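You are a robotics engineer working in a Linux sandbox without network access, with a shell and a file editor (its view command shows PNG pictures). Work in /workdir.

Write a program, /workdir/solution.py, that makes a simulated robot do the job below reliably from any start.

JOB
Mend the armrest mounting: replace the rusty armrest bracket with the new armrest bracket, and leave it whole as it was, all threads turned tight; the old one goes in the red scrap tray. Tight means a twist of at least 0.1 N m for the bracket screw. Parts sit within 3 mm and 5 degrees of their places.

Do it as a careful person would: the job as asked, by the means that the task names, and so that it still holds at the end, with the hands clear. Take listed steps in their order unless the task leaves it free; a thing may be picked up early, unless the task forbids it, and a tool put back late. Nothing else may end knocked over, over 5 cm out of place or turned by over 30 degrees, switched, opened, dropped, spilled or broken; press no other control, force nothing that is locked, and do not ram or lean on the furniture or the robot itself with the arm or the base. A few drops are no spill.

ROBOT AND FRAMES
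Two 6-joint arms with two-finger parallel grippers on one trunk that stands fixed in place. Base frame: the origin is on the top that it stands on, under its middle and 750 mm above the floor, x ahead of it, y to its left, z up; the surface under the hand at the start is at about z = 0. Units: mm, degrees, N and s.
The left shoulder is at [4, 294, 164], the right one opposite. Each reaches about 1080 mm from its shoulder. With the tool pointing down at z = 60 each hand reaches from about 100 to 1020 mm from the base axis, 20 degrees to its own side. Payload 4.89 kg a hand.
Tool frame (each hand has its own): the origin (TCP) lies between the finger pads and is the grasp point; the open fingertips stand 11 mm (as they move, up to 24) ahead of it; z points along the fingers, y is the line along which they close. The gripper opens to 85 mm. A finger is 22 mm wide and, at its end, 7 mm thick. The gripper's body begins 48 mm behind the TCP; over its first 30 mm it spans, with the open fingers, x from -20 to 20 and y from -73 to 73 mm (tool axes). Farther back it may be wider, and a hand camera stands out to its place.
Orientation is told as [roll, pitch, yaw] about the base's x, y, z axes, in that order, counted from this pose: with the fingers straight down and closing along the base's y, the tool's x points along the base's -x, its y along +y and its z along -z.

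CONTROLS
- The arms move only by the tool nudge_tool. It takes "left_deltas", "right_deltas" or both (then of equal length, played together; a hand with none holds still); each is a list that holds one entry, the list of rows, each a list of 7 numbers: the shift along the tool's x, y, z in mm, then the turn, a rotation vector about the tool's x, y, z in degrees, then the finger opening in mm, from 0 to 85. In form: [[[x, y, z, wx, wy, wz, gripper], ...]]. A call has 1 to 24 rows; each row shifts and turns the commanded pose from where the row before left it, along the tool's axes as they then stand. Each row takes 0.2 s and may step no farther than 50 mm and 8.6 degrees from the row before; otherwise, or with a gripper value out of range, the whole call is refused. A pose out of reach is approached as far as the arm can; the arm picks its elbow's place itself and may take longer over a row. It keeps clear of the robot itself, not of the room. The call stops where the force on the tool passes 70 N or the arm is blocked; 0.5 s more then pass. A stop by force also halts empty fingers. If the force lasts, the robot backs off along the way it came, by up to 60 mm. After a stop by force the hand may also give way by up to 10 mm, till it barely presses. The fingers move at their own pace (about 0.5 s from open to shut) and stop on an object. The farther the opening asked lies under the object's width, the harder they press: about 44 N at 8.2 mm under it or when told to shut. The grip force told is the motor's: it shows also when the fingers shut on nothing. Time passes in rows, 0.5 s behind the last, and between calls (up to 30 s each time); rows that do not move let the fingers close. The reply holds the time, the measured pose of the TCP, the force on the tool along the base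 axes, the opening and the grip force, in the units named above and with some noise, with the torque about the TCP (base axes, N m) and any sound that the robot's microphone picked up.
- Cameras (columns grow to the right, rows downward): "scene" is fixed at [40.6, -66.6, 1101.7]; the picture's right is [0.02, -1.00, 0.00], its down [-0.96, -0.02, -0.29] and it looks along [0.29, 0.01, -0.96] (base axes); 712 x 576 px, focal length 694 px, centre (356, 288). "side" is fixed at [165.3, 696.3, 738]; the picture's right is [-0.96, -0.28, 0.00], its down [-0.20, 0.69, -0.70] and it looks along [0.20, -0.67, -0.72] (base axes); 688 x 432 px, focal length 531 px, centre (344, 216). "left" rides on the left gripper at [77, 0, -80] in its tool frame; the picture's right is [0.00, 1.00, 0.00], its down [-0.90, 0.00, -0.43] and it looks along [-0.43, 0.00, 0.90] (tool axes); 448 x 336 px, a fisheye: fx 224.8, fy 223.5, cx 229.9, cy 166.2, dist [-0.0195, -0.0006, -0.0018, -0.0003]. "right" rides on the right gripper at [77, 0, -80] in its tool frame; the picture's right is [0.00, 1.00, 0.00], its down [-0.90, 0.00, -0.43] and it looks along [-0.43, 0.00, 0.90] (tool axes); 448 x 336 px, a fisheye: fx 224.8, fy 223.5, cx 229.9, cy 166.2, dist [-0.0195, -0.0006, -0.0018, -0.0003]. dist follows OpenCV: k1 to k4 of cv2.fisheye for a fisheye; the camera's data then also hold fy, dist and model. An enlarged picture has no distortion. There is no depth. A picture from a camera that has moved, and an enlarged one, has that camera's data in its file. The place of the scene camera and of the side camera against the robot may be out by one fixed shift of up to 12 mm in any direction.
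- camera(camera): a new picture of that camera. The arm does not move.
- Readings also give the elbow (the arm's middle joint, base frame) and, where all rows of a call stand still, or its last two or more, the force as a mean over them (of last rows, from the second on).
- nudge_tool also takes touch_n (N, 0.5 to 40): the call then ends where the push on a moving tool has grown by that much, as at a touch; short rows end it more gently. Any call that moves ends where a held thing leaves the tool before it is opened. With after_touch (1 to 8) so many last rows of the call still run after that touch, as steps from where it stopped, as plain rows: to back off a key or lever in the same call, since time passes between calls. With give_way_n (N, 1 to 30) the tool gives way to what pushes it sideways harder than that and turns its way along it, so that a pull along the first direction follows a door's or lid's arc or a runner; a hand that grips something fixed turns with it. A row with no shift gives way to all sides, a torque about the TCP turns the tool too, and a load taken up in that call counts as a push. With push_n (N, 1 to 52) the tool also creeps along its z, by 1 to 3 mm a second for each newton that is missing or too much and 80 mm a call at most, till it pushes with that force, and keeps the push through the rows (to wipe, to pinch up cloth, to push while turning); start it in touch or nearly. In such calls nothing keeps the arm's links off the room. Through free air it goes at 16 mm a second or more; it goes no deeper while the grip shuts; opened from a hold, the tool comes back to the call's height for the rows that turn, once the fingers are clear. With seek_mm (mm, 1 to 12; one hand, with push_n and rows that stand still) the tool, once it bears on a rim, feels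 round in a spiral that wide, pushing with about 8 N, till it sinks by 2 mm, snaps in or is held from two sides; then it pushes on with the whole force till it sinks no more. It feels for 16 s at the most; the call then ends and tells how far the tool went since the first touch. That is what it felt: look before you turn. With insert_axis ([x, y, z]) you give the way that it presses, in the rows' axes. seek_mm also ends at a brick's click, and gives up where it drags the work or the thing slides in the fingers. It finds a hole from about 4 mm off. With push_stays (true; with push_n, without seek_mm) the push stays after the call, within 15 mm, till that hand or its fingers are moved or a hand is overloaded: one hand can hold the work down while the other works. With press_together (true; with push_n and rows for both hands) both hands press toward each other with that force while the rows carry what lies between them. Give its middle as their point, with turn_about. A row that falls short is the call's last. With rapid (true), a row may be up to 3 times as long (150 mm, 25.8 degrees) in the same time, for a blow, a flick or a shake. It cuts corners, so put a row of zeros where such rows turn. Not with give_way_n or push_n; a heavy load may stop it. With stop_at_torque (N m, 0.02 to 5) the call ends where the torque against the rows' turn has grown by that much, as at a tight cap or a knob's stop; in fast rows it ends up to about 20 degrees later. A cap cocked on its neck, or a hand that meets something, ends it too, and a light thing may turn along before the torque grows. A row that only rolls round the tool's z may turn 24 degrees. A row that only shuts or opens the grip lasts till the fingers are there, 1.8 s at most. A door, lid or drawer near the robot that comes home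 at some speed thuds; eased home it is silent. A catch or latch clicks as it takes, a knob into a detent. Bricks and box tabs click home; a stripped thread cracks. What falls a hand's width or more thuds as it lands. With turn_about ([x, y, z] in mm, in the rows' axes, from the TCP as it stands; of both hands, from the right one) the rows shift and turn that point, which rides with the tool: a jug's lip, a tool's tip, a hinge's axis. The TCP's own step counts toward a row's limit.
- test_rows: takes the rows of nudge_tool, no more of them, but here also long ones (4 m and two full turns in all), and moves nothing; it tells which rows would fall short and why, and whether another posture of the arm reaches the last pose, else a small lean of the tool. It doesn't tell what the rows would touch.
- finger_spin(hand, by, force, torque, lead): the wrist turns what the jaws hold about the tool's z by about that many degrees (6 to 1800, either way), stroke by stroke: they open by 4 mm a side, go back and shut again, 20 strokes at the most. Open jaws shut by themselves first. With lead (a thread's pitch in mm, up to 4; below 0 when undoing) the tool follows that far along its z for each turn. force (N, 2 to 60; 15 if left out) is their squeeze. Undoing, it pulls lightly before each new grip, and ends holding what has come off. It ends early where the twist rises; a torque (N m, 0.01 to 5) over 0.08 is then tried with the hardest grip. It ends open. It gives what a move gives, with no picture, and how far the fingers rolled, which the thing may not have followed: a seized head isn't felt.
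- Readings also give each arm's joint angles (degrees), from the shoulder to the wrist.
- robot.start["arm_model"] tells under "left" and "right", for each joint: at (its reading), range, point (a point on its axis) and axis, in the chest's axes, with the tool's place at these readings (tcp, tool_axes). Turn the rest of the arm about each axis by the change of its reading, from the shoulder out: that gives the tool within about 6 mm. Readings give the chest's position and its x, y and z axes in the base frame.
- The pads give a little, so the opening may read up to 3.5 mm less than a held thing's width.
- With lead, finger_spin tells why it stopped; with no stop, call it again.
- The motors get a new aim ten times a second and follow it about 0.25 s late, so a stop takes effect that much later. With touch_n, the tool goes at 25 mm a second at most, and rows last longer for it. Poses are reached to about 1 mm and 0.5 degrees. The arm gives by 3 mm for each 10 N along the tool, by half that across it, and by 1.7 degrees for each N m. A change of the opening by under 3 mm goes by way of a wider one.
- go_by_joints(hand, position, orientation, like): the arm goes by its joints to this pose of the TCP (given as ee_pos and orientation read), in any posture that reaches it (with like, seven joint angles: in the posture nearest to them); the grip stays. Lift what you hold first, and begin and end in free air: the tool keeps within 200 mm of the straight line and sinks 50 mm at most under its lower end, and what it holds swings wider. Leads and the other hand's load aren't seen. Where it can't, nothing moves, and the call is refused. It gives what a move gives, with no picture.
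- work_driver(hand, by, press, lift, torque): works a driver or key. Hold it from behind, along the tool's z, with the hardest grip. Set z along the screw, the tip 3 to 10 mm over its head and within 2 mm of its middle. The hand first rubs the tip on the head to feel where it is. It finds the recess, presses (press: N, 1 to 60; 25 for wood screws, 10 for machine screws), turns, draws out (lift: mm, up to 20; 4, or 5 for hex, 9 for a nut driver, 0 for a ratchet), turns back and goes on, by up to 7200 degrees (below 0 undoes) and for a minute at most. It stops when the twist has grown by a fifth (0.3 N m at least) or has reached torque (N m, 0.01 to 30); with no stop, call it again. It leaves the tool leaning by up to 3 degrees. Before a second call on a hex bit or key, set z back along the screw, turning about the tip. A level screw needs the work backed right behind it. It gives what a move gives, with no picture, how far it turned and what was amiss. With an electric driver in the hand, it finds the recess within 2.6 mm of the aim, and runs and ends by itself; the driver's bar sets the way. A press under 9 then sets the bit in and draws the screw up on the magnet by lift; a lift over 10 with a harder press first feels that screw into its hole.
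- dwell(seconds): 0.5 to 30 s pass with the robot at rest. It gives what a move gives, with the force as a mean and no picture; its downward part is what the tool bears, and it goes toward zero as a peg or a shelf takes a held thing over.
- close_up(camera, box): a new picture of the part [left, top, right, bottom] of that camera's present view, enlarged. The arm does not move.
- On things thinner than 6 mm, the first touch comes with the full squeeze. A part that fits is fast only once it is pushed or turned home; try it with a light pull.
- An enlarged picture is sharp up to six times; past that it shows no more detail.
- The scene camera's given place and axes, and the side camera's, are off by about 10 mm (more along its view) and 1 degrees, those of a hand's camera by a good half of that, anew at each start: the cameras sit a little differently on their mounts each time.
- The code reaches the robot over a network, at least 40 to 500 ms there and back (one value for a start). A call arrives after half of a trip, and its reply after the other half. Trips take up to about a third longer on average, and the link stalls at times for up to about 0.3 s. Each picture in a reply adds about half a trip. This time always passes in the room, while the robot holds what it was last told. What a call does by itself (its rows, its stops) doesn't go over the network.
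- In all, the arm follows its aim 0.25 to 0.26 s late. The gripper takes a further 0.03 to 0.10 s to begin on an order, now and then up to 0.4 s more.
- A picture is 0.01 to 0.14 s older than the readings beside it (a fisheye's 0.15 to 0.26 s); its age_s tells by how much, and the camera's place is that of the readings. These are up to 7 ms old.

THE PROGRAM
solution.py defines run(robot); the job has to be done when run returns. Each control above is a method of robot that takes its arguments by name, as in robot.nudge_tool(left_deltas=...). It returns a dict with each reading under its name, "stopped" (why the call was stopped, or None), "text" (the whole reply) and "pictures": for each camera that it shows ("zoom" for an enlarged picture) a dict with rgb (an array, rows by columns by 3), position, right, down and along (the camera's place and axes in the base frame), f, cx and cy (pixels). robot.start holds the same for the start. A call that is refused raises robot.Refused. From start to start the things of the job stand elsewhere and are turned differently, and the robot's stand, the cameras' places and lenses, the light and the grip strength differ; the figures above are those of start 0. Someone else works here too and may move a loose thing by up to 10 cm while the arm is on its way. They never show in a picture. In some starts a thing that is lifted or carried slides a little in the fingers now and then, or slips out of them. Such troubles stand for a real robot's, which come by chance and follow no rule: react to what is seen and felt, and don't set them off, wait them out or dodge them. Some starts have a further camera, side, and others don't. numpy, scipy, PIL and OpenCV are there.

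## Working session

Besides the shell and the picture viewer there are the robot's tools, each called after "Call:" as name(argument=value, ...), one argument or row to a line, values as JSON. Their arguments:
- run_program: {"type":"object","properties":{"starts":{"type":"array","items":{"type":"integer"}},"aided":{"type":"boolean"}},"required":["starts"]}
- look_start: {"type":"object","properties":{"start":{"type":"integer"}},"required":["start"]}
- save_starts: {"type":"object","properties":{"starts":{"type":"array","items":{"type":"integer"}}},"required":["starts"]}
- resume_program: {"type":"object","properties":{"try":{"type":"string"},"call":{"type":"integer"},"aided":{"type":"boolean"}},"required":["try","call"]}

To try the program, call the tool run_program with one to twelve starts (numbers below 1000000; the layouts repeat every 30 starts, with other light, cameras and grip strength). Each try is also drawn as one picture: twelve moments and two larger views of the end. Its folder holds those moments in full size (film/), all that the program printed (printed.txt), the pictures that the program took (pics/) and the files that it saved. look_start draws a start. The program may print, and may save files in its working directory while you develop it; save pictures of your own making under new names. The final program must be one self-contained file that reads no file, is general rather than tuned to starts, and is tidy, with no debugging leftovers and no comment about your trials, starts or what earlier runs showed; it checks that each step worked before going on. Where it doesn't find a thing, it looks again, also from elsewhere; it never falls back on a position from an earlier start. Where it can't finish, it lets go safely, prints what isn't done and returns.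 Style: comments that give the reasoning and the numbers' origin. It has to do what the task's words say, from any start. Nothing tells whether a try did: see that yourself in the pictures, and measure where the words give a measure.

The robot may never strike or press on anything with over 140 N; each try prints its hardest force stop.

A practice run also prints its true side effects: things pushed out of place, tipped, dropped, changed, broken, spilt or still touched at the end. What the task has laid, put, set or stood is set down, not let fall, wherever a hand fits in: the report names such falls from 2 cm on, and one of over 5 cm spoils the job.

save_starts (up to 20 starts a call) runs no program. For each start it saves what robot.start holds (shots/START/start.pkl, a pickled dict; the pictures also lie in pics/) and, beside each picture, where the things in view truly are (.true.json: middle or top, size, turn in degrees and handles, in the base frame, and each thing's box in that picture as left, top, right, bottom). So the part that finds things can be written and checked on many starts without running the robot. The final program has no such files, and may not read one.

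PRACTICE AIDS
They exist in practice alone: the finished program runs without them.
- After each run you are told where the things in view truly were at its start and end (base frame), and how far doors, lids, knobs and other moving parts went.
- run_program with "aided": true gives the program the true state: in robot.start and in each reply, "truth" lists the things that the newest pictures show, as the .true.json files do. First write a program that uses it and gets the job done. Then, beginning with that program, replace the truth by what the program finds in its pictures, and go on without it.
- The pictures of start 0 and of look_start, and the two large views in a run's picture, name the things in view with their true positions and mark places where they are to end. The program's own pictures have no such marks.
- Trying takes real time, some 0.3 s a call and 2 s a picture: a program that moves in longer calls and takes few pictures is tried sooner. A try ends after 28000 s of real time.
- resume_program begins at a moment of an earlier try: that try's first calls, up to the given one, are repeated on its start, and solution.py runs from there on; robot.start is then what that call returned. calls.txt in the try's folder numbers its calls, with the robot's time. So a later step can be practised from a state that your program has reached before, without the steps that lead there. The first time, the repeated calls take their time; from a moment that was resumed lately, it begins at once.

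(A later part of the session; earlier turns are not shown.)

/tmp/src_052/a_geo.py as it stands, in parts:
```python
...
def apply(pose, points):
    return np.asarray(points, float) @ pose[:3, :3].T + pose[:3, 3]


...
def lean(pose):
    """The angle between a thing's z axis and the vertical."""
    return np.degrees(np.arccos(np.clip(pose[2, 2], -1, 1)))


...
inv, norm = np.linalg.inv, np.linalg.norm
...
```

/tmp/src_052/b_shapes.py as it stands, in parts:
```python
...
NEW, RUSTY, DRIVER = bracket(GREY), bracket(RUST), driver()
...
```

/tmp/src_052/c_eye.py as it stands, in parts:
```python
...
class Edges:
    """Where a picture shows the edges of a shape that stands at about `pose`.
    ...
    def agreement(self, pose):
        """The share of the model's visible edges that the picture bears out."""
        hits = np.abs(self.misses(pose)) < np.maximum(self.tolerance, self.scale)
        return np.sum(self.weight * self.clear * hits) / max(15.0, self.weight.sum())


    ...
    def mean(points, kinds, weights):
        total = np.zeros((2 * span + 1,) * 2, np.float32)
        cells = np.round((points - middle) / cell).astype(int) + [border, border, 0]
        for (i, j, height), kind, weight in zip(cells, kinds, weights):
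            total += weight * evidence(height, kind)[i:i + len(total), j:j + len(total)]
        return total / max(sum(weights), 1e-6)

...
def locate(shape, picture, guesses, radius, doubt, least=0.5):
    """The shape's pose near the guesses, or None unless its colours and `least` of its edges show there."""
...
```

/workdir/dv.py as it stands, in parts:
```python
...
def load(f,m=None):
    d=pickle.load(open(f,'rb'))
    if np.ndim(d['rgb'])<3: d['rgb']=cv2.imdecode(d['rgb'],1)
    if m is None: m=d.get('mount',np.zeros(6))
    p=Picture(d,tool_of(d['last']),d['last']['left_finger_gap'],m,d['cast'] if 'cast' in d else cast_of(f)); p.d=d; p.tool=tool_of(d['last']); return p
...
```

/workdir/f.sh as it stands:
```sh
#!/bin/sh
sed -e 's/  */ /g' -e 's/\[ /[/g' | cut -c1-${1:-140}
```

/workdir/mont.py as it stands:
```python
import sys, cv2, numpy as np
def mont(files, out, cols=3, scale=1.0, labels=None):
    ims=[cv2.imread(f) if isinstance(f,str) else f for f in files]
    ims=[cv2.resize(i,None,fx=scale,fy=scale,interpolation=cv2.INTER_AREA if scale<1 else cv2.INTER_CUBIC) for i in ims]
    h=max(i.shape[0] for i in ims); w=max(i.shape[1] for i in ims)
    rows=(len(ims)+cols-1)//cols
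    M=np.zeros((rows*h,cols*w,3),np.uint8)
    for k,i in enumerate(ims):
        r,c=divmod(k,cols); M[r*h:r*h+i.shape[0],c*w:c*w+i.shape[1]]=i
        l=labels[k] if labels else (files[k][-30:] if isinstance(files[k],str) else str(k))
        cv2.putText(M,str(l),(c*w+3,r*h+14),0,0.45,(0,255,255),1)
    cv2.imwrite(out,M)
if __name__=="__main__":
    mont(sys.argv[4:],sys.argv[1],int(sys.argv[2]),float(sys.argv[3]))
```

```bash
cd /workdir; python3 - <<'E'
import pickle
L=pickle.load(open('layouts.pkl','rb'))
print(list(L[0].keys()))
for k,l in sorted(L.items()):
    f=lambda n:(' '.join('%5.0f'%v for v in (l[n][0],l[n][1],l[n][3])) if l.get(n) else ' '*17)
    print('%2d'%k,'|'.join(f(n) for n in L[0].keys()))
E
cat ik.py; cat t32.py | head -60; cat x12.py
```

```text
['armrest bracket', 'screw cover', 'rusty armrest bracket', 'typist seat', 'seat leaflet', 'screw block', 'bracket rest', 'electric cross screwdriver', 'cross screwdriver', 'red scrap tray', 'tool block']
 0   304    89  -105|  405   -95   -90|  405   -70   -90|  405  -250   -90|  628   211   -91|  465    90   -90|  304    89  -105|  263   429    15|  344   450    15|  243   256   -90|                 
 1   264   203  -116|  405     5   -90|  405    30   -90|  405  -150   -90|  601   339   -92|  465   190   -90|  264   203  -116|  339   538    -1|  423   536    -1|  333   404   -90|  382   536    -1
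 2   219   197   -54|  405     5   -90|  405    30   -90|  405  -150   -90|  622   325   -91|  465   190   -90|  219   197   -54|  278   539    -7|  361   528    -7|  353   395   -92|  320   533    -7
 3   239    84   -63|  355   -95   -90|  355   -70   -90|  355  -250   -90|  563   253   -85|  415    90   -90|  239    84   -63|  280   446     1|  364   447     1|                 |                 
 4   323   178   -82|  405     5   -90|  405    30   -90|  405  -150   -90|  606   354   -89|  465   190   -90|  323   178   -82|  340   546   -11|  422   529   -11|  349   358   -85|  382   537   -11
 5   239    49   -89|  405   -95   -90|  405   -70   -90|  405  -250   -90|  620   207   -88|  465    90   -90|  238    49   -89|                 |  327   424    -2|  359   264   -77|                 
 6   231   154  -103|  405   -45   -90|  405   -20   -90|  405  -200   -90|  619   329   -91|  465   140   -90|  231   154  -103|  238   490    -1|  322   487    -1|  329   334   -96|                 
 7   271   208  -105|  405     5   -90|  405    30   -90|  405  -150   -90|  602   339   -89|  465   190   -90|  271   208  -105|  343   551     3|  427   553     3|  345   410   -90|  386   551     3
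 8   206   109   -98|  355   -45   -90|  355   -20   -90|  355  -200   -90|  561   327   -93|  415   140   -90|                 |                 |                 |                 |                 
 9   207   192   -94|  405     5   -90|  405    30   -90|  405  -150   -90|  614   368   -90|  465   190   -90|  207   192   -94|  350   525     0|  434   525     0|  359   397   -93|  393   525     0
10   251    97   -97|  405   -95   -90|  405   -70   -90|  405  -250   -90|  625   218   -91|  465    90   -90|  251    97   -97|  317   445   -15|  398   422   -15|  256   260   -93|                 
11   236    76  -110|  405   -95   -90|  405   -70   -90|  405  -250   -90|  612   281   -90|  465    90   -90|  236    76  -110|                 |  408   457    -2|                 |                 
12   246   204   -74|  405     5   -90|  405    30   -90|  405  -150   -90|  595   306   -90|  465   190   -90|  246   204   -74|  241   532     3|  325   536     3|  327   393   -90|                 
13   175    75   -83|  355   -95   -90|  355   -70   -90|  355  -250   -90|  563   230   -95|  415    90   -90|                 |  262   362     9|  343   356    -6|  273   246   -93|  303   358    -2
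14   173   123   -91|  355   -45   -90|  355   -20   -90|  355  -200   -90|  564   270   -87|  415   140   -90|                 |  209   472    14|  290   491    14|  282   284   -92|                 
15   185   214   -93|  305     5   -90|  305    30   -90|  305  -150   -90|  530   314   -90|  365   190   -90|  185   214   -93|  260   562     1|  343   562     1|  294   383   -88|  302   562     1
16   153   222   -86|  355     5   -90|  355    30   -90|  355  -150   -90|  572   324   -90|  415   190   -90|  153   222   -86|  297   543     8|  380   555     8|  260   388   -98|  339   548     8
17   293   101   -79|  405   -95   -90|  405   -70   -90|  405  -250   -90|  622   274   -89|  465    90   -90|  293   101   -79|  359   416     3|  442   419     3|  354   284   -89|                 
18   306    97   -93|  405   -95   -90|  405   -70   -90|  405  -250   -90|  617   285   -92|  465    90   -90|  306    97   -93|  275   417    -4|  358   409    -4|  264   271   -82|  317   412    -4
19   243   101   -96|  355   -95   -90|  355   -70   -90|  355  -250   -90|  555   241   -88|  415    90   -90|  243   101   -96|                 |  361   446    -8|  287   278   -91|                 
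20   294   146   -86|  405   -45   -90|  405   -20   -90|  405  -200   -90|  606   242   -90|  465   140   -90|  294   146   -86|                 |  288   502     6|  293   342   -86|                 
21   243   194  -129|  405     5   -90|  405    30   -90|  405  -150   -90|  609   345   -90|  465   190   -90|  243   194  -129|  323   557    -1|  407   555    -1|  339   405   -85|  366   556    -1
22   336   167   -91|  405     5   -90|  405    30   -90|  405  -150   -90|  617   379   -93|  465   190   -90|  336   167   -91|  270   521    -3|  353   515    -3|  362   369   -95|  312   518    -3
23   278   120   -80|  355   -45   -90|  355   -20   -90|  355  -200   -90|  557   298   -89|  415   140   -90|  278   120   -80|  278   482     5|  362   488     5|  312   333   -77|  321   484     5
24   197   177   -82|  405     5   -90|  405    30   -90|  405  -150   -90|  611   349   -85|  465   190   -90|                 |  263   538    -6|  346   528    -6|  323   373   -77|  305   533    -6
25   169   172  -103|  355   -45   -90|  355   -20   -90|  355  -200   -90|  570   313   -90|  415   140   -90|                 |  307   475    14|  388   495    14|                 |                 
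26   195   158   -80|  405     5   -90|  405    30   -90|  405  -150   -90|  611   350   -87|  465   190   -90|                 |  320   528     5|  403   535     5|                 |  362   531     5
27   233   224   -91|  355     5   -90|  355    30   -90|  355  -150   -90|  573   389   -91|  415   190   -90|  233   224   -91|                 |  261   546     2|  256   392   -91|                 
28   317    83   -81|  405   -95   -90|  405   -70   -90|  405  -250   -90|  617   206   -88|  465    90   -90|  317    83   -81|  265   439     3|  349   442     3|  311   278  -112|                 
29   298   165  -104|  405   -45   -90|  405   -20   -90|  405  -200   -90|  609   315   -90|  465   140   -90|  298   165  -104|  331   484     8|  414   495     8|  321   340   -85|                 
from dv import *
st=pickle.load(open('shots/0/start.pkl','rb')); M=st['arm_model']['left']
at,P,A=np.array(M['at']),np.array(M['point'],float),np.array(M['axis'],float); T0=np.eye(4); T0[:3,3]=M['tcp']; T0[:3,:3]=np.array(M['tool_axes']).T
C=shift(*st['chest position'])
def fk(q):
    T=C.copy(); pts=[]
    for k in range(7):
        pts.append(apply(T,P[k])); T=T@shift(*P[k])@turn(*(A[k]*(q[k]-at[k])))@shift(*-P[k])
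    return T@T0,np.array(pts)
def ik(goal,q):
    fr=[0,1,3,4,5,6]
    def f(x): qq=q.copy(); qq[fr]=x; return between(goal,fk(qq)[0])*[1,1,1,5,5,5]
    r=least_squares(f,q[fr]); q=q.copy(); q[fr]=r.x; return q,norm(r.fun)
if __name__=='__main__':
    print(M['range'],fk(at)[1].round())
    for hole in ((239,5),(339,-95)):
      for yaw in (130,-20,-45,-70,-90,-110,-135):
        q=at.copy(); s=fk(q)[0]
        for u in np.linspace(0,1,12):
            g=level(np.array([*hole,100])*u+s[:3,3]*(1-u),yaw*u)@turn(y=65*u)@DOWN; q,e=ik(g,q)
        print(hole,yaw,q.round(),round(e),fk(q)[1][3:].round().tolist())
from ik import *
print(at,P,A,M['tcp'])
def solve(g):
    q=at.copy(); s=fk(q)[0]
    for u in np.linspace(0,1,12): q,e=ik(shift(*(g[:3,3]*u+s[:3,3]*(1-u)))@turn(z=u*heading(g))@DOWN,q)
    return ik(g,q)
if __name__=='__main__':
    g=level([269,209,58.5],-92.7)@DOWN; q,e=solve(g); print(q,e,fk(q)[1].round())
    a=Arm.__new__(Arm); a.foot=np.array([60,420.]); print(a.wrist_line(g))
    L=pickle.load(open('layouts.pkl','rb')); print(type(L), L[13] if not isinstance(L,dict) else L.get(13))

# experiment: how the bracket sits in the fingers while it is carried
def tell(self, tag):
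    self.camera.take((self.arm.pose @ self.grip)[:3, 3], 100)
    T = [t for t in SPY[0].truth if t['name'] == 'armrest bracket' and t['centre'][1] > -250]
    c = apply(inv(self.arm.pose), T[0]['centre']) if T else None
    print('  HOLD', tag, 't', SPY[0].last['t'], 'centre', c, 'tilt', T[0].get('tilt') if T else None, 'lean %.0f' % (180 - lean(self.arm.pose)), 'gap', self.arm.gap, 'Fg', SPY[0].last['left_gripper_force'], 'F', self.arm.force, 'T', self.arm.torque)
def trial(self, k):
    if self.attempt: raise Unfinished('enough')
    if k % 2: G, w = leaning(level([0, SOCKET_Y, 25.5], 0) @ DOWN, (0, 10, 15)), 26
    else: G, w = BRACKET_GRASPS, 48
    self.pick(self.new, G, w, 45); home = self.new.pose; print('  GRASP', w)
    self.tell('shut'); self.lift(35); self.tell('lifted')
    m = self.mount.pose
    for off in ((0, 50, 65), (0, 0, 50), (0, 50, 65), (0, 0, 50)):
        self.go(m @ shift(*off) @ inv(self.grip)); self.tell('carried')
    self.set_down(home, 15, 8)
def steps(self):
    yield 'b', self.get_bearings
    for k in range(4): yield 'trial', self.trial, k
Job.steps, Job.trial, Job.tell = steps, trial, tell
```

```bash
cd /workdir; ls runs | wc -l; cat runs/04[0-9]_*/printed.txt runs/05*/printed.txt 2>/dev/null | grep -E "trouble|stopped" | sed -e 's/\[t.*//' -e 's/[0-9.]\+/N/g' | sort | uniq -c | sort -rn | head -40; python3 - <<'E'
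import pickle,numpy as np
st=pickle.load(open('shots/0/start.pkl','rb')); print(st['arm_model']['left']['range'])
E
ls runs/053_start222 | head -30; ls runs/052_start222
```

```text
162
     38 trouble: the fingers met something on the way to the screw   
     27 trouble: it is out of reach   
     16 trouble: stopped in row N (left hand): the held thing left the tool; the commanded pose is now the measured one   
     13 trouble: stopped in row N (left hand): the force on the tool passed its limit at N N (the readings are from after the stop); the commanded pose is now the measured one 
     10 trouble: stopped in row N (left hand): the arm was blocked (forearm on something outside); the commanded pose is now the measured one
      9 trouble: the fingers shut to N mm, not on the screw   
      8 trouble: stopped in row N (left hand): the force on the tool passed its limit at N N (the readings are from after the stop); the commanded pose is now the measured one
      6 trouble: the hand has not got to where it was sent   
      6 stopped: the new bracket was not found within reach   
      5 trouble: stopped in row N (left hand): the held thing left the tool; the commanded pose is now the measured one
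      5 stopped: enough   
      5 stopped: a screw is lost   
      4 trouble: not seen: electric driver
      4 stopped: it is out of reach   
      3 trouble: the screw stopped N mm short of its place   
      3 trouble: the new bracket stopped N mm short of its place
      3 trouble: the new bracket does not show in the fingers as it should   
      3 stopped: the fingers met something on the way to the screw   
      2 trouble: the new bracket does not show in the fingers as it should
      2 trouble: stopped in row N (left hand): the force on the tool passed its limit at N N (the readings are from after the stop); the commanded pose is now the measured one  
      2 stopped: too long   
      2 stopped: the armrest mounting was not found within reach
      2 stopped: stopped in row N (left hand): the held thing left the tool; the commanded pose is now the measured one   
      2 stopped: stopped in row N (left hand): the force on the tool passed its limit at N N (the readings are from after the stop); the commanded pose is now the measured one
      1 trouble: the screw stopped N mm short of its place
      1 trouble: the screw has not followed the driver
      1 trouble: the screw has not come upright   
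      1 trouble: the screw has not come to its stop
      1 trouble: the screw does not stand in its hole   
      1 trouble: the rusty bracket stopped N mm short of its place
      1 trouble: the new bracket stopped N mm short of its place   
      1 trouble: the new bracket is not in its place   
      1 trouble: the fingers shut to N mm, not on the cover   
      1 trouble: the fingers met something on the way to the screw
      1 trouble: the bit met no screw
      1 trouble: stopped in row N (left hand): the arm was blocked (forearm on something outside); the commanded pose is now the measured one   
      1 trouble: not seen: electric driver   
      1 trouble: a move was refused: row N steps farther than a row can; nothing moved   
      1 stopped: the screw block was not found within reach   
      1 stopped: the red tray was not found within reach
[[-170.0, 170.0], [-95.0, 112.0], [0.0, 0.0], [2.0, 164.0], [-66.0, 273.0], [-170.0, 170.0], [-175.0, 175.0]]
calls.txt
dev.txt
film
film.png
log.pkl
moves.pkl
p001.pkl
p002.pkl
p003.pkl
p004.pkl
p005.pkl
p006.pkl
p007.pkl
p008.pkl
p009.pkl
p010.pkl
p011.pkl
p012.pkl
p013.pkl
p014.pkl
p015.pkl
p016.pkl
p017.pkl
p018.pkl
p019.pkl
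p020.pkl
p021.pkl
p022.pkl
p023.pkl
p024.pkl
calls.txt
film
film.png
pics
printed.txt
solution.py
```

```bash
cd /workdir; grep -h HOLD runs/053_*/dev.txt | ./f.sh 170 | head -50; python3 - <<'E'
import pickle,glob,numpy as np
for f in sorted(glob.glob('runs/04[0-6]_*/moves.pkl'))[:14]:
    M=pickle.load(open(f,'rb')); F=np.array([m[9] for m in M if m[0]=='left'][:12]); print(f,F.mean(0).round(1),F.std(0).round(1))
E
```

```text
 HOLD shut t 62.1 centre [37.4 0. 11.8] tilt 0 lean 1 gap 48.1 Fg 26.4 F [0.3, 1.3, 3.1] T [0.03, 0.26, -0.01]
 HOLD lifted t 65.2 centre [37.4 -0.4 11.7] tilt 1 lean 1 gap 48.1 Fg 25.1 F [0.3, 0.0, -5.1] T [0.18, -0.07, -0.01]
 HOLD carried t 68.0 centre [36.9 -0. 11.9] tilt 2 lean 0 gap 48.1 Fg 25.8 F [-0.1, 0.5, -5.0] T [0.22, 0.0, -0.01]
 HOLD carried t 69.7 centre [36.8 0.3 12.4] tilt 2 lean 0 gap 48.1 Fg 26.4 F [0.0, 0.5, -4.6] T [0.2, -0.01, -0.01]
 HOLD carried t 71.4 centre [37.2 -0.3 12.6] tilt 2 lean 0 gap 48.1 Fg 25.9 F [-0.4, 0.2, -4.3] T [0.21, -0.02, 0.0]
 HOLD carried t 73.0 centre [36.9 -0.2 12.6] tilt 2 lean 0 gap 48.1 Fg 25.5 F [0.1, 0.4, -5.0] T [0.2, -0.02, -0.02]
 HOLD shut t 96.9 centre [0.5 -36.2 20.7] tilt 0 lean 0 gap 26.1 Fg 26.1 F [0.1, -0.5, 0.4] T [-0.04, 0.02, -0.01]
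 HOLD lifted t 99.7 centre [1. -36. 20.5] tilt 1 lean 0 gap 26.1 Fg 25.7 F [1.0, 0.1, -5.0] T [0.18, 0.03, 0.0]
 HOLD carried t 102.8 centre [0.6 -36.3 20.9] tilt 0 lean 0 gap 26.1 Fg 25.6 F [-0.1, -0.6, -4.8] T [0.21, 0.0, 0.0]
 HOLD carried t 104.5 centre [0.8 -36.1 20.8] tilt 0 lean 0 gap 26.1 Fg 26.1 F [0.4, -0.2, -4.7] T [0.16, 0.0, 0.0]
 HOLD carried t 106.2 centre [1.5 -36.2 21.2] tilt 1 lean 0 gap 26.1 Fg 25.9 F [0.8, -0.6, -4.1] T [0.19, -0.01, 0.01]
 HOLD carried t 107.8 centre [1.2 -35.6 20.4] tilt 1 lean 0 gap 26.1 Fg 25.6 F [-0.1, 0.5, -4.2] T [0.18, -0.01, -0.02]
 HOLD shut t 61.0 centre [36. 0.5 11.7] tilt 0 lean 1 gap 48.0 Fg 26.9 F [1.1, 0.4, 0.6] T [0.14, 0.09, -0.04]
 HOLD lifted t 63.8 centre [36.5 0.3 11.6] tilt 1 lean 1 gap 48.0 Fg 26.8 F [0.4, 0.2, -4.0] T [0.17, 0.06, 0.01]
 HOLD carried t 66.9 centre [36.4 0.2 11.6] tilt 2 lean 0 gap 48.0 Fg 26.4 F [0.3, 0.7, -4.3] T [0.2, -0.01, 0.0]
 HOLD carried t 68.6 centre [36.7 0.1 11.9] tilt 2 lean 0 gap 48.0 Fg 26.8 F [-0.5, 0.0, -4.4] T [0.16, -0.01, 0.02]
 HOLD carried t 70.2 centre [36.7 -0.2 12.4] tilt 2 lean 0 gap 48.0 Fg 26.6 F [0.3, 0.5, -5.6] T [0.18, 0.01, -0.01]
 HOLD carried t 71.9 centre [36.1 -0.3 12.1] tilt 2 lean 0 gap 48.0 Fg 27.0 F [-0.3, 0.1, -4.6] T [0.18, 0.01, 0.03]
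 HOLD shut t 96.6 centre [1.1 -35.8 23.1] tilt 0 lean 0 gap 26.1 Fg 26.4 F [0.5, -0.4, -0.4] T [-0.09, 0.13, 0.08]
 HOLD lifted t 99.5 centre [1.7 -35.7 22.5] tilt 0 lean 0 gap 26.1 Fg 26.8 F [-0.3, 0.6, -3.5] T [0.17, 0.04, -0.01]
 HOLD carried t 102.9 centre [1. -36.1 22.9] tilt 0 lean 0 gap 26.1 Fg 26.9 F [-0.2, -0.2, -4.8] T [0.19, -0.02, 0.0]
 HOLD carried t 104.6 centre [1.9 -35.8 23.3] tilt 0 lean 0 gap 26.1 Fg 26.7 F [-0.2, 0.6, -4.8] T [0.19, 0.01, 0.0]
 HOLD carried t 106.3 centre [1.7 -36.4 22.7] tilt 0 lean 0 gap 26.1 Fg 26.7 F [0.0, 0.1, -6.1] T [0.2, -0.01, 0.02]
 HOLD carried t 107.9 centre [1.1 -35.5 23. ] tilt 0 lean 0 gap 26.1 Fg 27.1 F [0.6, -0.6, -3.9] T [0.2, 0.0, -0.01]
 HOLD shut t 66.8 centre [37.8 -0.4 1.5] tilt 0 lean 14 gap 48.0 Fg 37.8 F [-1.9, -0.4, 0.8] T [0.04, -0.13, -0.09]
 HOLD lifted t 70.0 centre [37.7 -0.4 1.1] tilt 0 lean 14 gap 48.0 Fg 38.4 F [0.1, -0.7, -4.4] T [0.17, 0.02, 0.02]
 HOLD carried t 73.6 centre [37.4 0.5 2. ] tilt 1 lean 15 gap 48.0 Fg 39.1 F [0.4, 0.9, -4.4] T [0.19, 0.0, 0.01]
 HOLD carried t 75.4 centre [37.2 0. 2.3] tilt 2 lean 15 gap 48.0 Fg 39.4 F [-0.8, 0.8, -4.6] T [0.21, 0.02, -0.01]
 HOLD carried t 77.2 centre [37.5 -0.5 2.5] tilt 2 lean 15 gap 48.0 Fg 39.1 F [1.0, 0.5, -4.9] T [0.18, 0.03, -0.01]
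 HOLD carried t 79.0 centre [37.8 0.1 2.2] tilt 2 lean 15 gap 48.0 Fg 38.8 F [0.5, -0.4, -5.0] T [0.16, 0.0, 0.03]
 HOLD shut t 71.4 centre [36.9 -0.3 13.6] tilt 0 lean 1 gap 48.1 Fg 26.4 F [-0.7, 1.4, 0.7] T [-0.09, -0.12, -0.03]
 HOLD lifted t 75.0 centre [36.8 0.5 12.7] tilt 1 lean 0 gap 48.1 Fg 27.1 F [0.0, 0.1, -5.4] T [0.16, -0.12, 0.0]
 HOLD carried t 78.3 centre [36.9 0.1 14.6] tilt 2 lean 0 gap 48.1 Fg 26.4 F [-0.2, 0.0, -3.8] T [0.19, 0.03, 0.01]
 HOLD carried t 80.5 centre [36.7 -0.6 14.8] tilt 2 lean 1 gap 48.1 Fg 26.8 F [-0.1, 0.4, -4.6] T [0.19, 0.04, 0.0]
 HOLD carried t 82.7 centre [37. -0. 14.7] tilt 2 lean 0 gap 48.1 Fg 26.5 F [0.1, 0.2, -4.6] T [0.19, -0.07, 0.03]
 HOLD carried t 84.9 centre [36.2 0.1 14.7] tilt 2 lean 0 gap 48.1 Fg 27.7 F [0.3, 0.7, -4.9] T [0.21, 0.04, -0.03]
 HOLD shut t 112.9 centre [-1.1 -36.3 21.6] tilt 0 lean 0 gap 25.9 Fg 26.7 F [-2.3, 0.2, 2.5] T [0.23, 0.01, 0.02]
 HOLD lifted t 116.5 centre [-1.9 -35.8 22.1] tilt 0 lean 0 gap 25.9 Fg 26.9 F [0.3, -0.5, -4.1] T [0.12, -0.11, -0.01]
 HOLD carried t 120.3 centre [-1.4 -35.8 22.3] tilt 1 lean 0 gap 25.9 Fg 27.1 F [-0.6, -0.3, -4.6] T [0.2, 0.01, 0.01]
 HOLD carried t 122.5 centre [-1.6 -35.6 22.1] tilt 0 lean 0 gap 25.9 Fg 27.0 F [-0.3, 0.3, -4.1] T [0.18, 0.02, 0.03]
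 HOLD carried t 124.7 centre [-1.8 -36.4 22. ] tilt 1 lean 1 gap 25.9 Fg 26.7 F [0.0, 0.5, -4.6] T [0.19, 0.0, 0.0]
 HOLD carried t 126.8 centre [-1.8 -36.3 22.1] tilt 1 lean 0 gap 25.9 Fg 26.4 F [-0.3, 0.6, -4.9] T [0.19, -0.01, -0.01]
runs/040_start30/moves.pkl [-0.1 -0.1 -0. ] [0.6 0.6 0.4]
runs/040_start31/moves.pkl [0.1 0.1 0.1] [0.5 0.5 0.4]
runs/040_start32/moves.pkl [ 0.3 -0.1 -0.1] [0.4 0.6 0.4]
runs/040_start33/moves.pkl [ 0.1  0.1 -0.1] [0.5 0.5 0.6]
runs/040_start34/moves.pkl [-0.1  0.1 -0.1] [0.5 0.6 0.5]
runs/040_start35/moves.pkl [ 0.2 -0.1 -0.1] [0.6 0.4 0.4]
runs/040_start36/moves.pkl [ 0.1 -0.1  0. ] [0.4 0.5 0.5]
runs/040_start37/moves.pkl [ 0.2 -0.1 -0.4] [0.3 0.7 0.5]
runs/044_start102/moves.pkl [-0.   0.1  0. ] [0.6 0.6 0.5]
runs/044_start104/moves.pkl [-0.1  0.2 -0. ] [0.4 0.3 0.5]
runs/044_start109/moves.pkl [-0.  -0.2 -0.1] [0.3 0.4 0.5]
runs/044_start112/moves.pkl [ 0.1 -0.  -0.1] [0.5 0.5 0.4]
runs/044_start115/moves.pkl [-0.  -0.1  0.1] [0.6 0.5 0.5]
runs/044_start121/moves.pkl [-0.4  0.2  0.2] [0.5 0.5 0.4]
```

```bash
cd /workdir; ls -d runs/*start223 runs/*start13 runs/*start133 runs/*start103 2>/dev/null; for d in runs/054_start223 ; do grep -n -E "DRIVER|STAND|trouble" $d/dev.txt | ./f.sh 150 | head -40; done; echo; grep -h "DRIVER" runs/040_*/dev.txt runs/044_*/dev.txt | head -400 | awk '{print}' | grep -E " 22[0-9]\.[0-9]*\]" | ./f.sh 120 | head -40
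```

```text
runs/012_start13
runs/044_start133
runs/046_start13
runs/050_start13
runs/052_start223
runs/054_start223
16: p017 DRIVER NONE [262.4 364.4 226. ] 21.0 [0.46, 0.46] [1.0] err [2.4 6.4 0. ] tilt None/0
17: p018 DRIVER NONE [264.7 343.7 226. ] 21.0 [0.33, 0.43] [1.0] err [4.7 -14.3 0. ] tilt None/0
18: p019 DRIVER NONE [264.6 349. 226. ] -21.0 [0.23, 0.37] [1.0] err [4.6 -9. 0. ] tilt None/0
20: p023 DRIVER NONE [265.3 361.5 226. ] 9.0 [0.56, 0.56] [1.0] err [5.3 3.5 0. ] tilt None/0
21: p024 DRIVER NONE [263.1 361.9 226. ] 9.0 [0.52, 0.56] [1.0] err [3.1 3.9 0. ] tilt None/0
22: p025 DRIVER NONE [263.7 361. 226. ] 9.0 [0.5, 0.57] [1.0] err [3.7 3. 0. ] tilt None/0
23: p029 DRIVER NONE [263.5 362.8 226. ] 3.0 [0.57, 0.59] [nan] err [3.5 4.8 0. ] tilt None/0
24: p030 DRIVER NONE [264.6 362.1 226. ] 9.0 [0.57, 0.57] [nan] err [4.6 4.1 0. ] tilt None/0
25: p031 DRIVER NONE [263.8 363.3 226. ] 3.0 [0.58, 0.6] [nan] err [3.8 5.3 0. ] tilt None/0
26:trouble: not seen: electric driver [t 100, call 69]
27: p035 DRIVER NONE [263.1 363.5 226. ] 21.0 [0.41, 0.46] [1.0] err [3.1 5.5 0. ] tilt None/0
28: p036 DRIVER NONE [265.5 344.1 226. ] 21.0 [0.35, 0.51] [1.0] err [5.5 -13.9 0. ] tilt None/0
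29: p037 DRIVER NONE [263.8 349.9 226. ] 15.0 [0.31, 0.56] [1.0] err [3.8 -8.1 0. ] tilt None/0
30: p040 DRIVER NONE [265.4 361.8 226. ] 9.0 [0.57, 0.58] [1.0] err [5.4 3.8 0. ] tilt None/0
31: p041 DRIVER OK [264.1 362.9 226. ] 8.9 [0.5, 0.6] [1.0] err [4.1 4.9 0. ] tilt None/0
41: p045 DRIVER OK [264.2 363. 226. ] 10.9 [0.66, 0.66] [1.0] err [4.2 5. 0. ] tilt None/0
43: p046 DRIVER OK [419.4 40.9 449.3] 44.2 [0.71, 0.94] [1.0] err [0.6 -0.7 0.4] tilt None/2
45: p049 DRIVER OK [289.5 -95.2 309.5] 0.3 [0.96, 0.96] [1.0] err [0.6 0.3 0.5] tilt None/0
51: p051 DRIVER OK [355.2 -96.6 310.4] 0.5 [0.95, 0.95] [1.0] err [0.7 -0.1 0.4] tilt None/0
57: p053 DRIVER OK [421.1 -94.6 312.4] 0.0 [0.96, 0.96] [1.0] err [0.1 0.6 0.4] tilt None/0
62: p054 STAND NONE [264.2 363. 70. ] 10.9 [0.41, 0.46] [1.0] err [2.4 13. 0. ] tilt 0/0
63: p056 STAND OK [261.1 359.3 70. ] -1.9 [1.0, 1.0] [1.0] 
64: p057 STAND OK [261.1 359.3 70. ] -1.9 [0.96, 0.96] [1.0] err [0.1 -0.1 0. ] tilt 0/0
65: p058 DRIVER OK [260.4 358.5 301.8] -1.4 [0.96, 0.96] [1.0] err [0.7 -0.4 0.8] tilt None/0
100:trouble: stopped in row 6 (left hand): the arm was blocked (forearm on something outside); the commanded pose is now the measured one [t 440, call

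 p017 DRIVER OK [241. 534. 226.] 3.7 [0.95, 0.95] [1.0] err [0. 3. 0.] tilt None/0
 p015 DRIVER NONE [193. 167. 226.] 33.0 [0.33, 0.43] [0.7] 
```

```bash
cd /workdir; cat dv.py | head -60; grep -n "DRIVER" runs/040_start3[0-7]/dev.txt | grep -E "226\. *\]" | ./f.sh 130 | head -30
```

```text
"""offline helpers"""
import pickle,glob,numpy as np,cv2
from mont import mont
for f in sorted(glob.glob('/workdir/src/[a-f]_*.py')): exec(compile(open(f).read(),f,'exec'))
def tool_of(l,h='left'):
    T=shift(*l[h+'_ee_pos']); T[:3,:3]=Rotation.from_euler('xyz',l[h+'_orientation'],degrees=True).as_matrix(); return T@DOWN
import re,types
@cache
def _cast(s):
    g=glob.glob(f'/workdir/shots/{s}/start.pkl')
    if not g: return np.zeros(2)
    st=pickle.load(open(g[0],'rb')); return Camera(types.SimpleNamespace(robot=types.SimpleNamespace(start=st),side='left',pose=tool_of(st))).cast
def cast_of(f): return _cast(int(re.search(r'start(\d+)',f).group(1)))
def load(f,m=None):
    d=pickle.load(open(f,'rb'))
    if np.ndim(d['rgb'])<3: d['rgb']=cv2.imdecode(d['rgb'],1)
    if m is None: m=d.get('mount',np.zeros(6))
    p=Picture(d,tool_of(d['last']),d['last']['left_finger_gap'],m,d['cast'] if 'cast' in d else cast_of(f)); p.d=d; p.tool=tool_of(d['last']); return p
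def u8(o): return np.ascontiguousarray(np.clip(np.nan_to_num(o),0,255).astype('u1')[...,::-1])
def draw(p,items,z=1.5,grip=False,gain=1.):
    im=cv2.resize(u8(np.asarray(p.d['rgb'],float)*gain),None,fx=z,fy=z,interpolation=cv2.INTER_CUBIC)
    for sh,T in items:
        e=Edges(p,sh,T,.7); px=p.pixels(apply(T,e.points)); ok=(np.abs(e.misses(T))<np.maximum(.4,e.scale))&(e.clear>.3)
        for q,o in zip(px,ok): cv2.circle(im,tuple(((q+.5)*z*16-8).astype(int).tolist()),int(8*z),(0,255,0) if o else (255,0,255),-1,cv2.LINE_AA,4)
    if grip:
        for T,s in p.screens[1:]:
            for a,b,_,_ in s.edges():
                u=p.pixels(apply(T,[a,b]))*z; cv2.line(im,tuple(u[0].astype(int).tolist()),tuple(u[1].astype(int).tolist()),(255,255,0),1)
    return im
def ortho(p,T,hx,hy,res):
    a,b=np.meshgrid(np.arange(-hx,hx+1e-6,res),np.arange(-hy,hy+1e-6,res)); return p.colours(p.pixels(apply(T,np.stack([a,-b,0*a],-1))))
def tpose(t):
    n=t['name']; c=np.array(t['centre'],float); y=t['yaw']
    if 'armrest bracket' in n: return level(c,y+90)@shift(0,-25,-4)
    if n=='screw cover': return level(c,y+90)@shift(z=-8.5)
    if n=='screw block': return level(c,y)@shift(z=6)
    if 'tray' in n: return level([c[0],c[1],25],y+90)
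    if n.startswith('electric'): return level(c,y)@shift(z=67)
np.set_printoptions(precision=2,suppress=True,linewidth=170)
import json
@cache
def _offset():
    st=pickle.load(open('/workdir/shots/0/start.pkl','rb')); return inv(tool_of(st))@told_pose(st['pictures']['left'])
def raw(run,n,gap=48,cast=np.zeros(2)):
    f=f'/workdir/runs/{run}/pics/{n:03d}_zoom'; d=json.load(open(f+'.json')); d['rgb']=cv2.imread(f+'.png')[...,::-1]
    tool=told_pose(d)@inv(_offset()); p=Picture(d,tool,gap,np.zeros(6),cast); p.d=d; p.tool=tool; return p
runs/040_start30/dev.txt:17: p020 DRIVER OK [262.2 429.7 226. ] 15.0 [0.97, 0.97] [1.0] err [-0.8 2.7 0. ] tilt None/0
runs/040_start30/dev.txt:27: p024 DRIVER OK [262.5 429.8 226. ] 16.3 [0.92, 0.92] [1.0] err [-0.5 2.8 0. ] tilt None/0
runs/040_start30/dev.txt:127: p076 DRIVER OK [265.4 428.2 226. ] 14.5 [0.77, 0.77] [1.0] err [3.4 0.2 0. ] tilt None/0
runs/040_start31/dev.txt:14: p017 DRIVER OK [339.2 539.5 226. ] -0.8 [0.87, 0.88] [1.0] err [0.2 2.5 0. ] tilt None/0
runs/040_start31/dev.txt:24: p021 DRIVER OK [339.4 539.5 226. ] -0.3 [0.88, 0.88] [1.0] err [0.4 2.5 0. ] tilt None/0
runs/040_start31/dev.txt:121: p071 DRIVER OK [340.8 537.2 226. ] -1.0 [0.82, 0.82] [1.0] err [1.8 0.2 0. ] tilt None/0
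runs/040_start32/dev.txt:14: p017 DRIVER OK [278.4 538.3 226. ] -6.5 [0.92, 0.92] [1.0] err [0.4 0.3 0. ] tilt None/0
runs/040_start32/dev.txt:24: p021 DRIVER OK [278.1 538. 226. ] -6.0 [0.9, 0.9] [1.0] err [0.1 -0. 0. ] tilt None/0
runs/040_start32/dev.txt:127: p071 DRIVER OK [278.1 537.5 226. ] -6.4 [0.94, 0.94] [1.0] err [1.1 -0.5 0. ] tilt None/0
runs/040_start33/dev.txt:14: p017 DRIVER OK [281.1 446.4 226. ] 1.8 [0.86, 0.86] [1.0] err [1.1 1.4 0. ] tilt None/0
runs/040_start33/dev.txt:24: p021 DRIVER OK [280.8 446. 226. ] 1.9 [0.94, 0.94] [1.0] err [0.8 1. 0. ] tilt None/0
runs/040_start33/dev.txt:121: p073 DRIVER OK [282.1 444.7 226. ] 1.1 [0.92, 0.92] [1.0] err [2.1 -0.3 0. ] tilt None/0
runs/040_start34/dev.txt:14: p017 DRIVER OK [340.8 546.2 226. ] -10.7 [0.9, 0.9] [1.0] err [0.8 1.2 0. ] tilt None/0
runs/040_start34/dev.txt:24: p021 DRIVER OK [340.7 546.4 226. ] -10.0 [0.85, 0.87] [1.0] err [0.7 1.4 0. ] tilt None/0
runs/040_start35/dev.txt:17: p020 DRIVER OK [243.9 428.2 226. ] -1.0 [0.96, 0.96] [1.0] 
runs/040_start35/dev.txt:27: p024 DRIVER OK [243.7 428. 226. ] -1.1 [0.97, 0.97] [1.0] 
runs/040_start35/dev.txt:124: p074 DRIVER OK [246.7 429.7 226. ] -0.2 [0.66, 0.67] [1.0] 
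runs/040_start36/dev.txt:14: p017 DRIVER OK [238.4 490.9 226. ] -1.2 [0.79, 0.8] [1.0] err [0.4 1.9 0. ] tilt None/0
runs/040_start36/dev.txt:24: p021 DRIVER OK [238.5 491.2 226. ] -0.4 [0.93, 0.93] [1.0] err [0.5 2.2 0. ] tilt None/0
```

```bash
cd /workdir; cat > t50.py <<'E'
from dv import *
import sys
from multiprocessing import Pool
def one(d):
    out=[]
    try: L=pickle.load(open(d+'/log.pkl','rb'))
    except Exception: return out
    for e in L:
        if e['shape']!='DRIVER' or abs(e['guesses'][0][2,3]-226)>0.01 or e['radius']!=16: continue
        p=load(d+'/p%03d.pkl'%e['n'])
        T=[t for t in p.d['truth'] or [] if t['name']=='electric cross screwdriver shaft' and t.get('pivot')]
        if not T or norm(np.array(T[0]['pivot'][:2])-e['guesses'][0][:2,3])>30: continue
        s='%s p%d eye %.0f'%(d[5:],e['n'],p.eye[2])
        for t in (0,1.5):
            pose=locate(DRIVER,p,e['guesses'],16,[3,3,0,t,t,3],0.3)
            if pose is None: s+=' | none'; continue
            sh=Edges(p,DRIVER,pose,0.75).agreement(pose)
            s+=' | %.2f tip %s lean %.1f'%(sh,(apply(pose,[0,0,-220])-T[0]['pivot'])[:2].round(1),lean(pose))
        out.append(s)
    return out
if __name__=='__main__':
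    for o in Pool(8).map(one,['runs/054_start223']+sorted(glob.glob('runs/040_*'))+sorted(glob.glob('runs/044_*'))[:5]):
        for s in o: print(s)
E
nproc; timeout 550 python3 t50.py | ./f.sh 130
```

```text
2
054_start223 p17 eye 500 | 0.46 tip [3.9 4.8] lean 0.0 | 0.82 tip [-0.4 0.8] lean 1.5
054_start223 p18 eye 500 | 0.45 tip [4.6 1.9] lean 0.0 | 0.54 tip [3.3 -1.1] lean 1.1
054_start223 p19 eye 500 | 0.33 tip [5.3 4.7] lean 0.0 | 0.44 tip [7.5 2.5] lean 0.8
054_start223 p23 eye 500 | 0.56 tip [4.1 4.5] lean 0.0 | 0.99 tip [0.7 0.1] lean 1.5
054_start223 p24 eye 500 | 0.55 tip [4.3 4.6] lean 0.0 | 0.99 tip [0.6 0.6] lean 1.5
054_start223 p25 eye 500 | 0.55 tip [4.2 4.5] lean 0.0 | 0.99 tip [0.6 0.5] lean 1.5
054_start223 p29 eye 497 | 0.57 tip [3.8 3.5] lean 0.0 | 0.91 tip [0.4 -0.2] lean 1.6
054_start223 p30 eye 497 | 0.56 tip [3.8 3.5] lean 0.0 | 0.74 tip [4.7 1.2] lean 0.9
054_start223 p31 eye 497 | 0.60 tip [3.9 3.5] lean 0.0 | 0.91 tip [0.4 -0.2] lean 1.6
054_start223 p35 eye 497 | 0.46 tip [4.5 5. ] lean 0.0 | 0.84 tip [-0.4 0.6] lean 1.6
054_start223 p36 eye 497 | 0.50 tip [2.1 2.9] lean 0.0 | 0.60 tip [-0.4 3.3] lean 1.1
054_start223 p37 eye 497 | 0.55 tip [3.7 5.2] lean 0.0 | 0.81 tip [-0.4 0.6] lean 1.6
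054_start223 p40 eye 498 | 0.57 tip [4.1 4.9] lean 0.0 | 0.99 tip [0.5 0.8] lean 1.5
054_start223 p41 eye 498 | 0.60 tip [4.1 4.9] lean 0.0 | 0.99 tip [0.6 0.7] lean 1.5
054_start223 p45 eye 350 | 0.63 tip [4.2 5. ] lean 0.0 | 0.68 tip [5.7 2.8] lean 0.8
040_start30 p20 eye 502 | 0.97 tip [-0.8 2.7] lean 0.0 | 1.00 tip [-1. 1.7] lean 0.3
040_start30 p24 eye 357 | 0.92 tip [-0.5 2.8] lean 0.0 | 0.98 tip [0. 1.7] lean 0.4
040_start30 p76 eye 358 | 0.76 tip [3.4 0.2] lean 0.0 | 0.93 tip [-0.1 0.8] lean 1.5
040_start31 p17 eye 489 | 0.88 tip [0.2 2.5] lean 0.0 | 0.93 tip [0.4 1.3] lean 0.4
040_start31 p21 eye 341 | 0.88 tip [0.4 2.5] lean 0.0 | 0.91 tip [0.4 1.3] lean 0.3
040_start31 p71 eye 341 | 0.82 tip [1.8 0.2] lean 0.0 | 0.90 tip [-0.6 0.6] lean 1.1
040_start32 p17 eye 500 | 0.92 tip [0.4 0.3] lean 0.0 | 0.96 tip [0.7 -0.9] lean 0.4
040_start32 p21 eye 351 | 0.90 tip [0.1 -0. ] lean 0.0 | 0.94 tip [-0. -0.9] lean 0.3
040_start32 p71 eye 353 | 0.94 tip [1.1 -0.5] lean 0.0 | 0.94 tip [0.7 -0.4] lean 0.2
040_start33 p17 eye 498 | 0.86 tip [1.1 1.4] lean 0.0 | 0.96 tip [1.3 0.3] lean 0.3
040_start33 p21 eye 347 | 0.93 tip [0.8 1. ] lean 0.0 | 0.96 tip [1.2 0.1] lean 0.3
040_start33 p73 eye 349 | 0.92 tip [2.1 -0.3] lean 0.0 | 0.77 tip [5.4 -0.3] lean 0.9
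040_start34 p17 eye 514 | 0.90 tip [0.8 1.2] lean 0.0 | 0.93 tip [1.1 0.2] lean 0.4
040_start34 p21 eye 360 | 0.86 tip [0.7 1.4] lean 0.0 | 0.93 tip [0.7 -0.1] lean 0.4
040_start36 p17 eye 502 | 0.80 tip [0.4 1.9] lean 0.0 | 0.99 tip [0.2 -0.4] lean 0.6
040_start36 p21 eye 365 | 0.93 tip [0.5 2.2] lean 0.0 | 1.00 tip [0.8 0.7] lean 0.5
044_start102 p17 eye 509 | 0.95 tip [0. 3.] lean 0.0 | 1.00 tip [-0.2 1.9] lean 0.3
044_start102 p21 eye 358 | 0.88 tip [0.1 2.3] lean 0.0 | 0.92 tip [-0. 1.] lean 0.4
044_start104 p17 eye 507 | 1.00 tip [-0.2 2.4] lean 0.0 | 1.00 tip [-5.1 1. ] lean 1.3
044_start104 p21 eye 376 | 0.94 tip [0. 1.9] lean 0.0 | 0.99 tip [0. 0.8] lean 0.4
044_start109 p27 eye 498 | 0.47 tip [2.1 2.3] lean 0.0 | 0.50 tip [0.9 -4.1] lean 1.7
044_start109 p29 eye 498 | 0.88 tip [0.9 1.5] lean 0.0 | 0.94 tip [0.5 0.4] lean 0.3
044_start109 p33 eye 347 | 0.92 tip [1. 1.2] lean 0.0 | 0.94 tip [1.1 0.3] lean 0.3
044_start112 p19 eye 501 | 0.83 tip [0.1 1.9] lean 0.0 | 0.99 tip [0.2 0.2] lean 0.5
044_start112 p23 eye 353 | 0.89 tip [0.7 1.5] lean 0.0 | 0.94 tip [0.8 0.3] lean 0.3
044_start115 p20 eye 503 | 0.83 tip [0.7 0.5] lean 0.0 | 0.97 tip [1.8 -1.5] lean 0.7
044_start115 p24 eye 355 | 0.83 tip [0.2 1. ] lean 0.0 | 0.94 tip [1.6 -0.8] lean 0.6
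```

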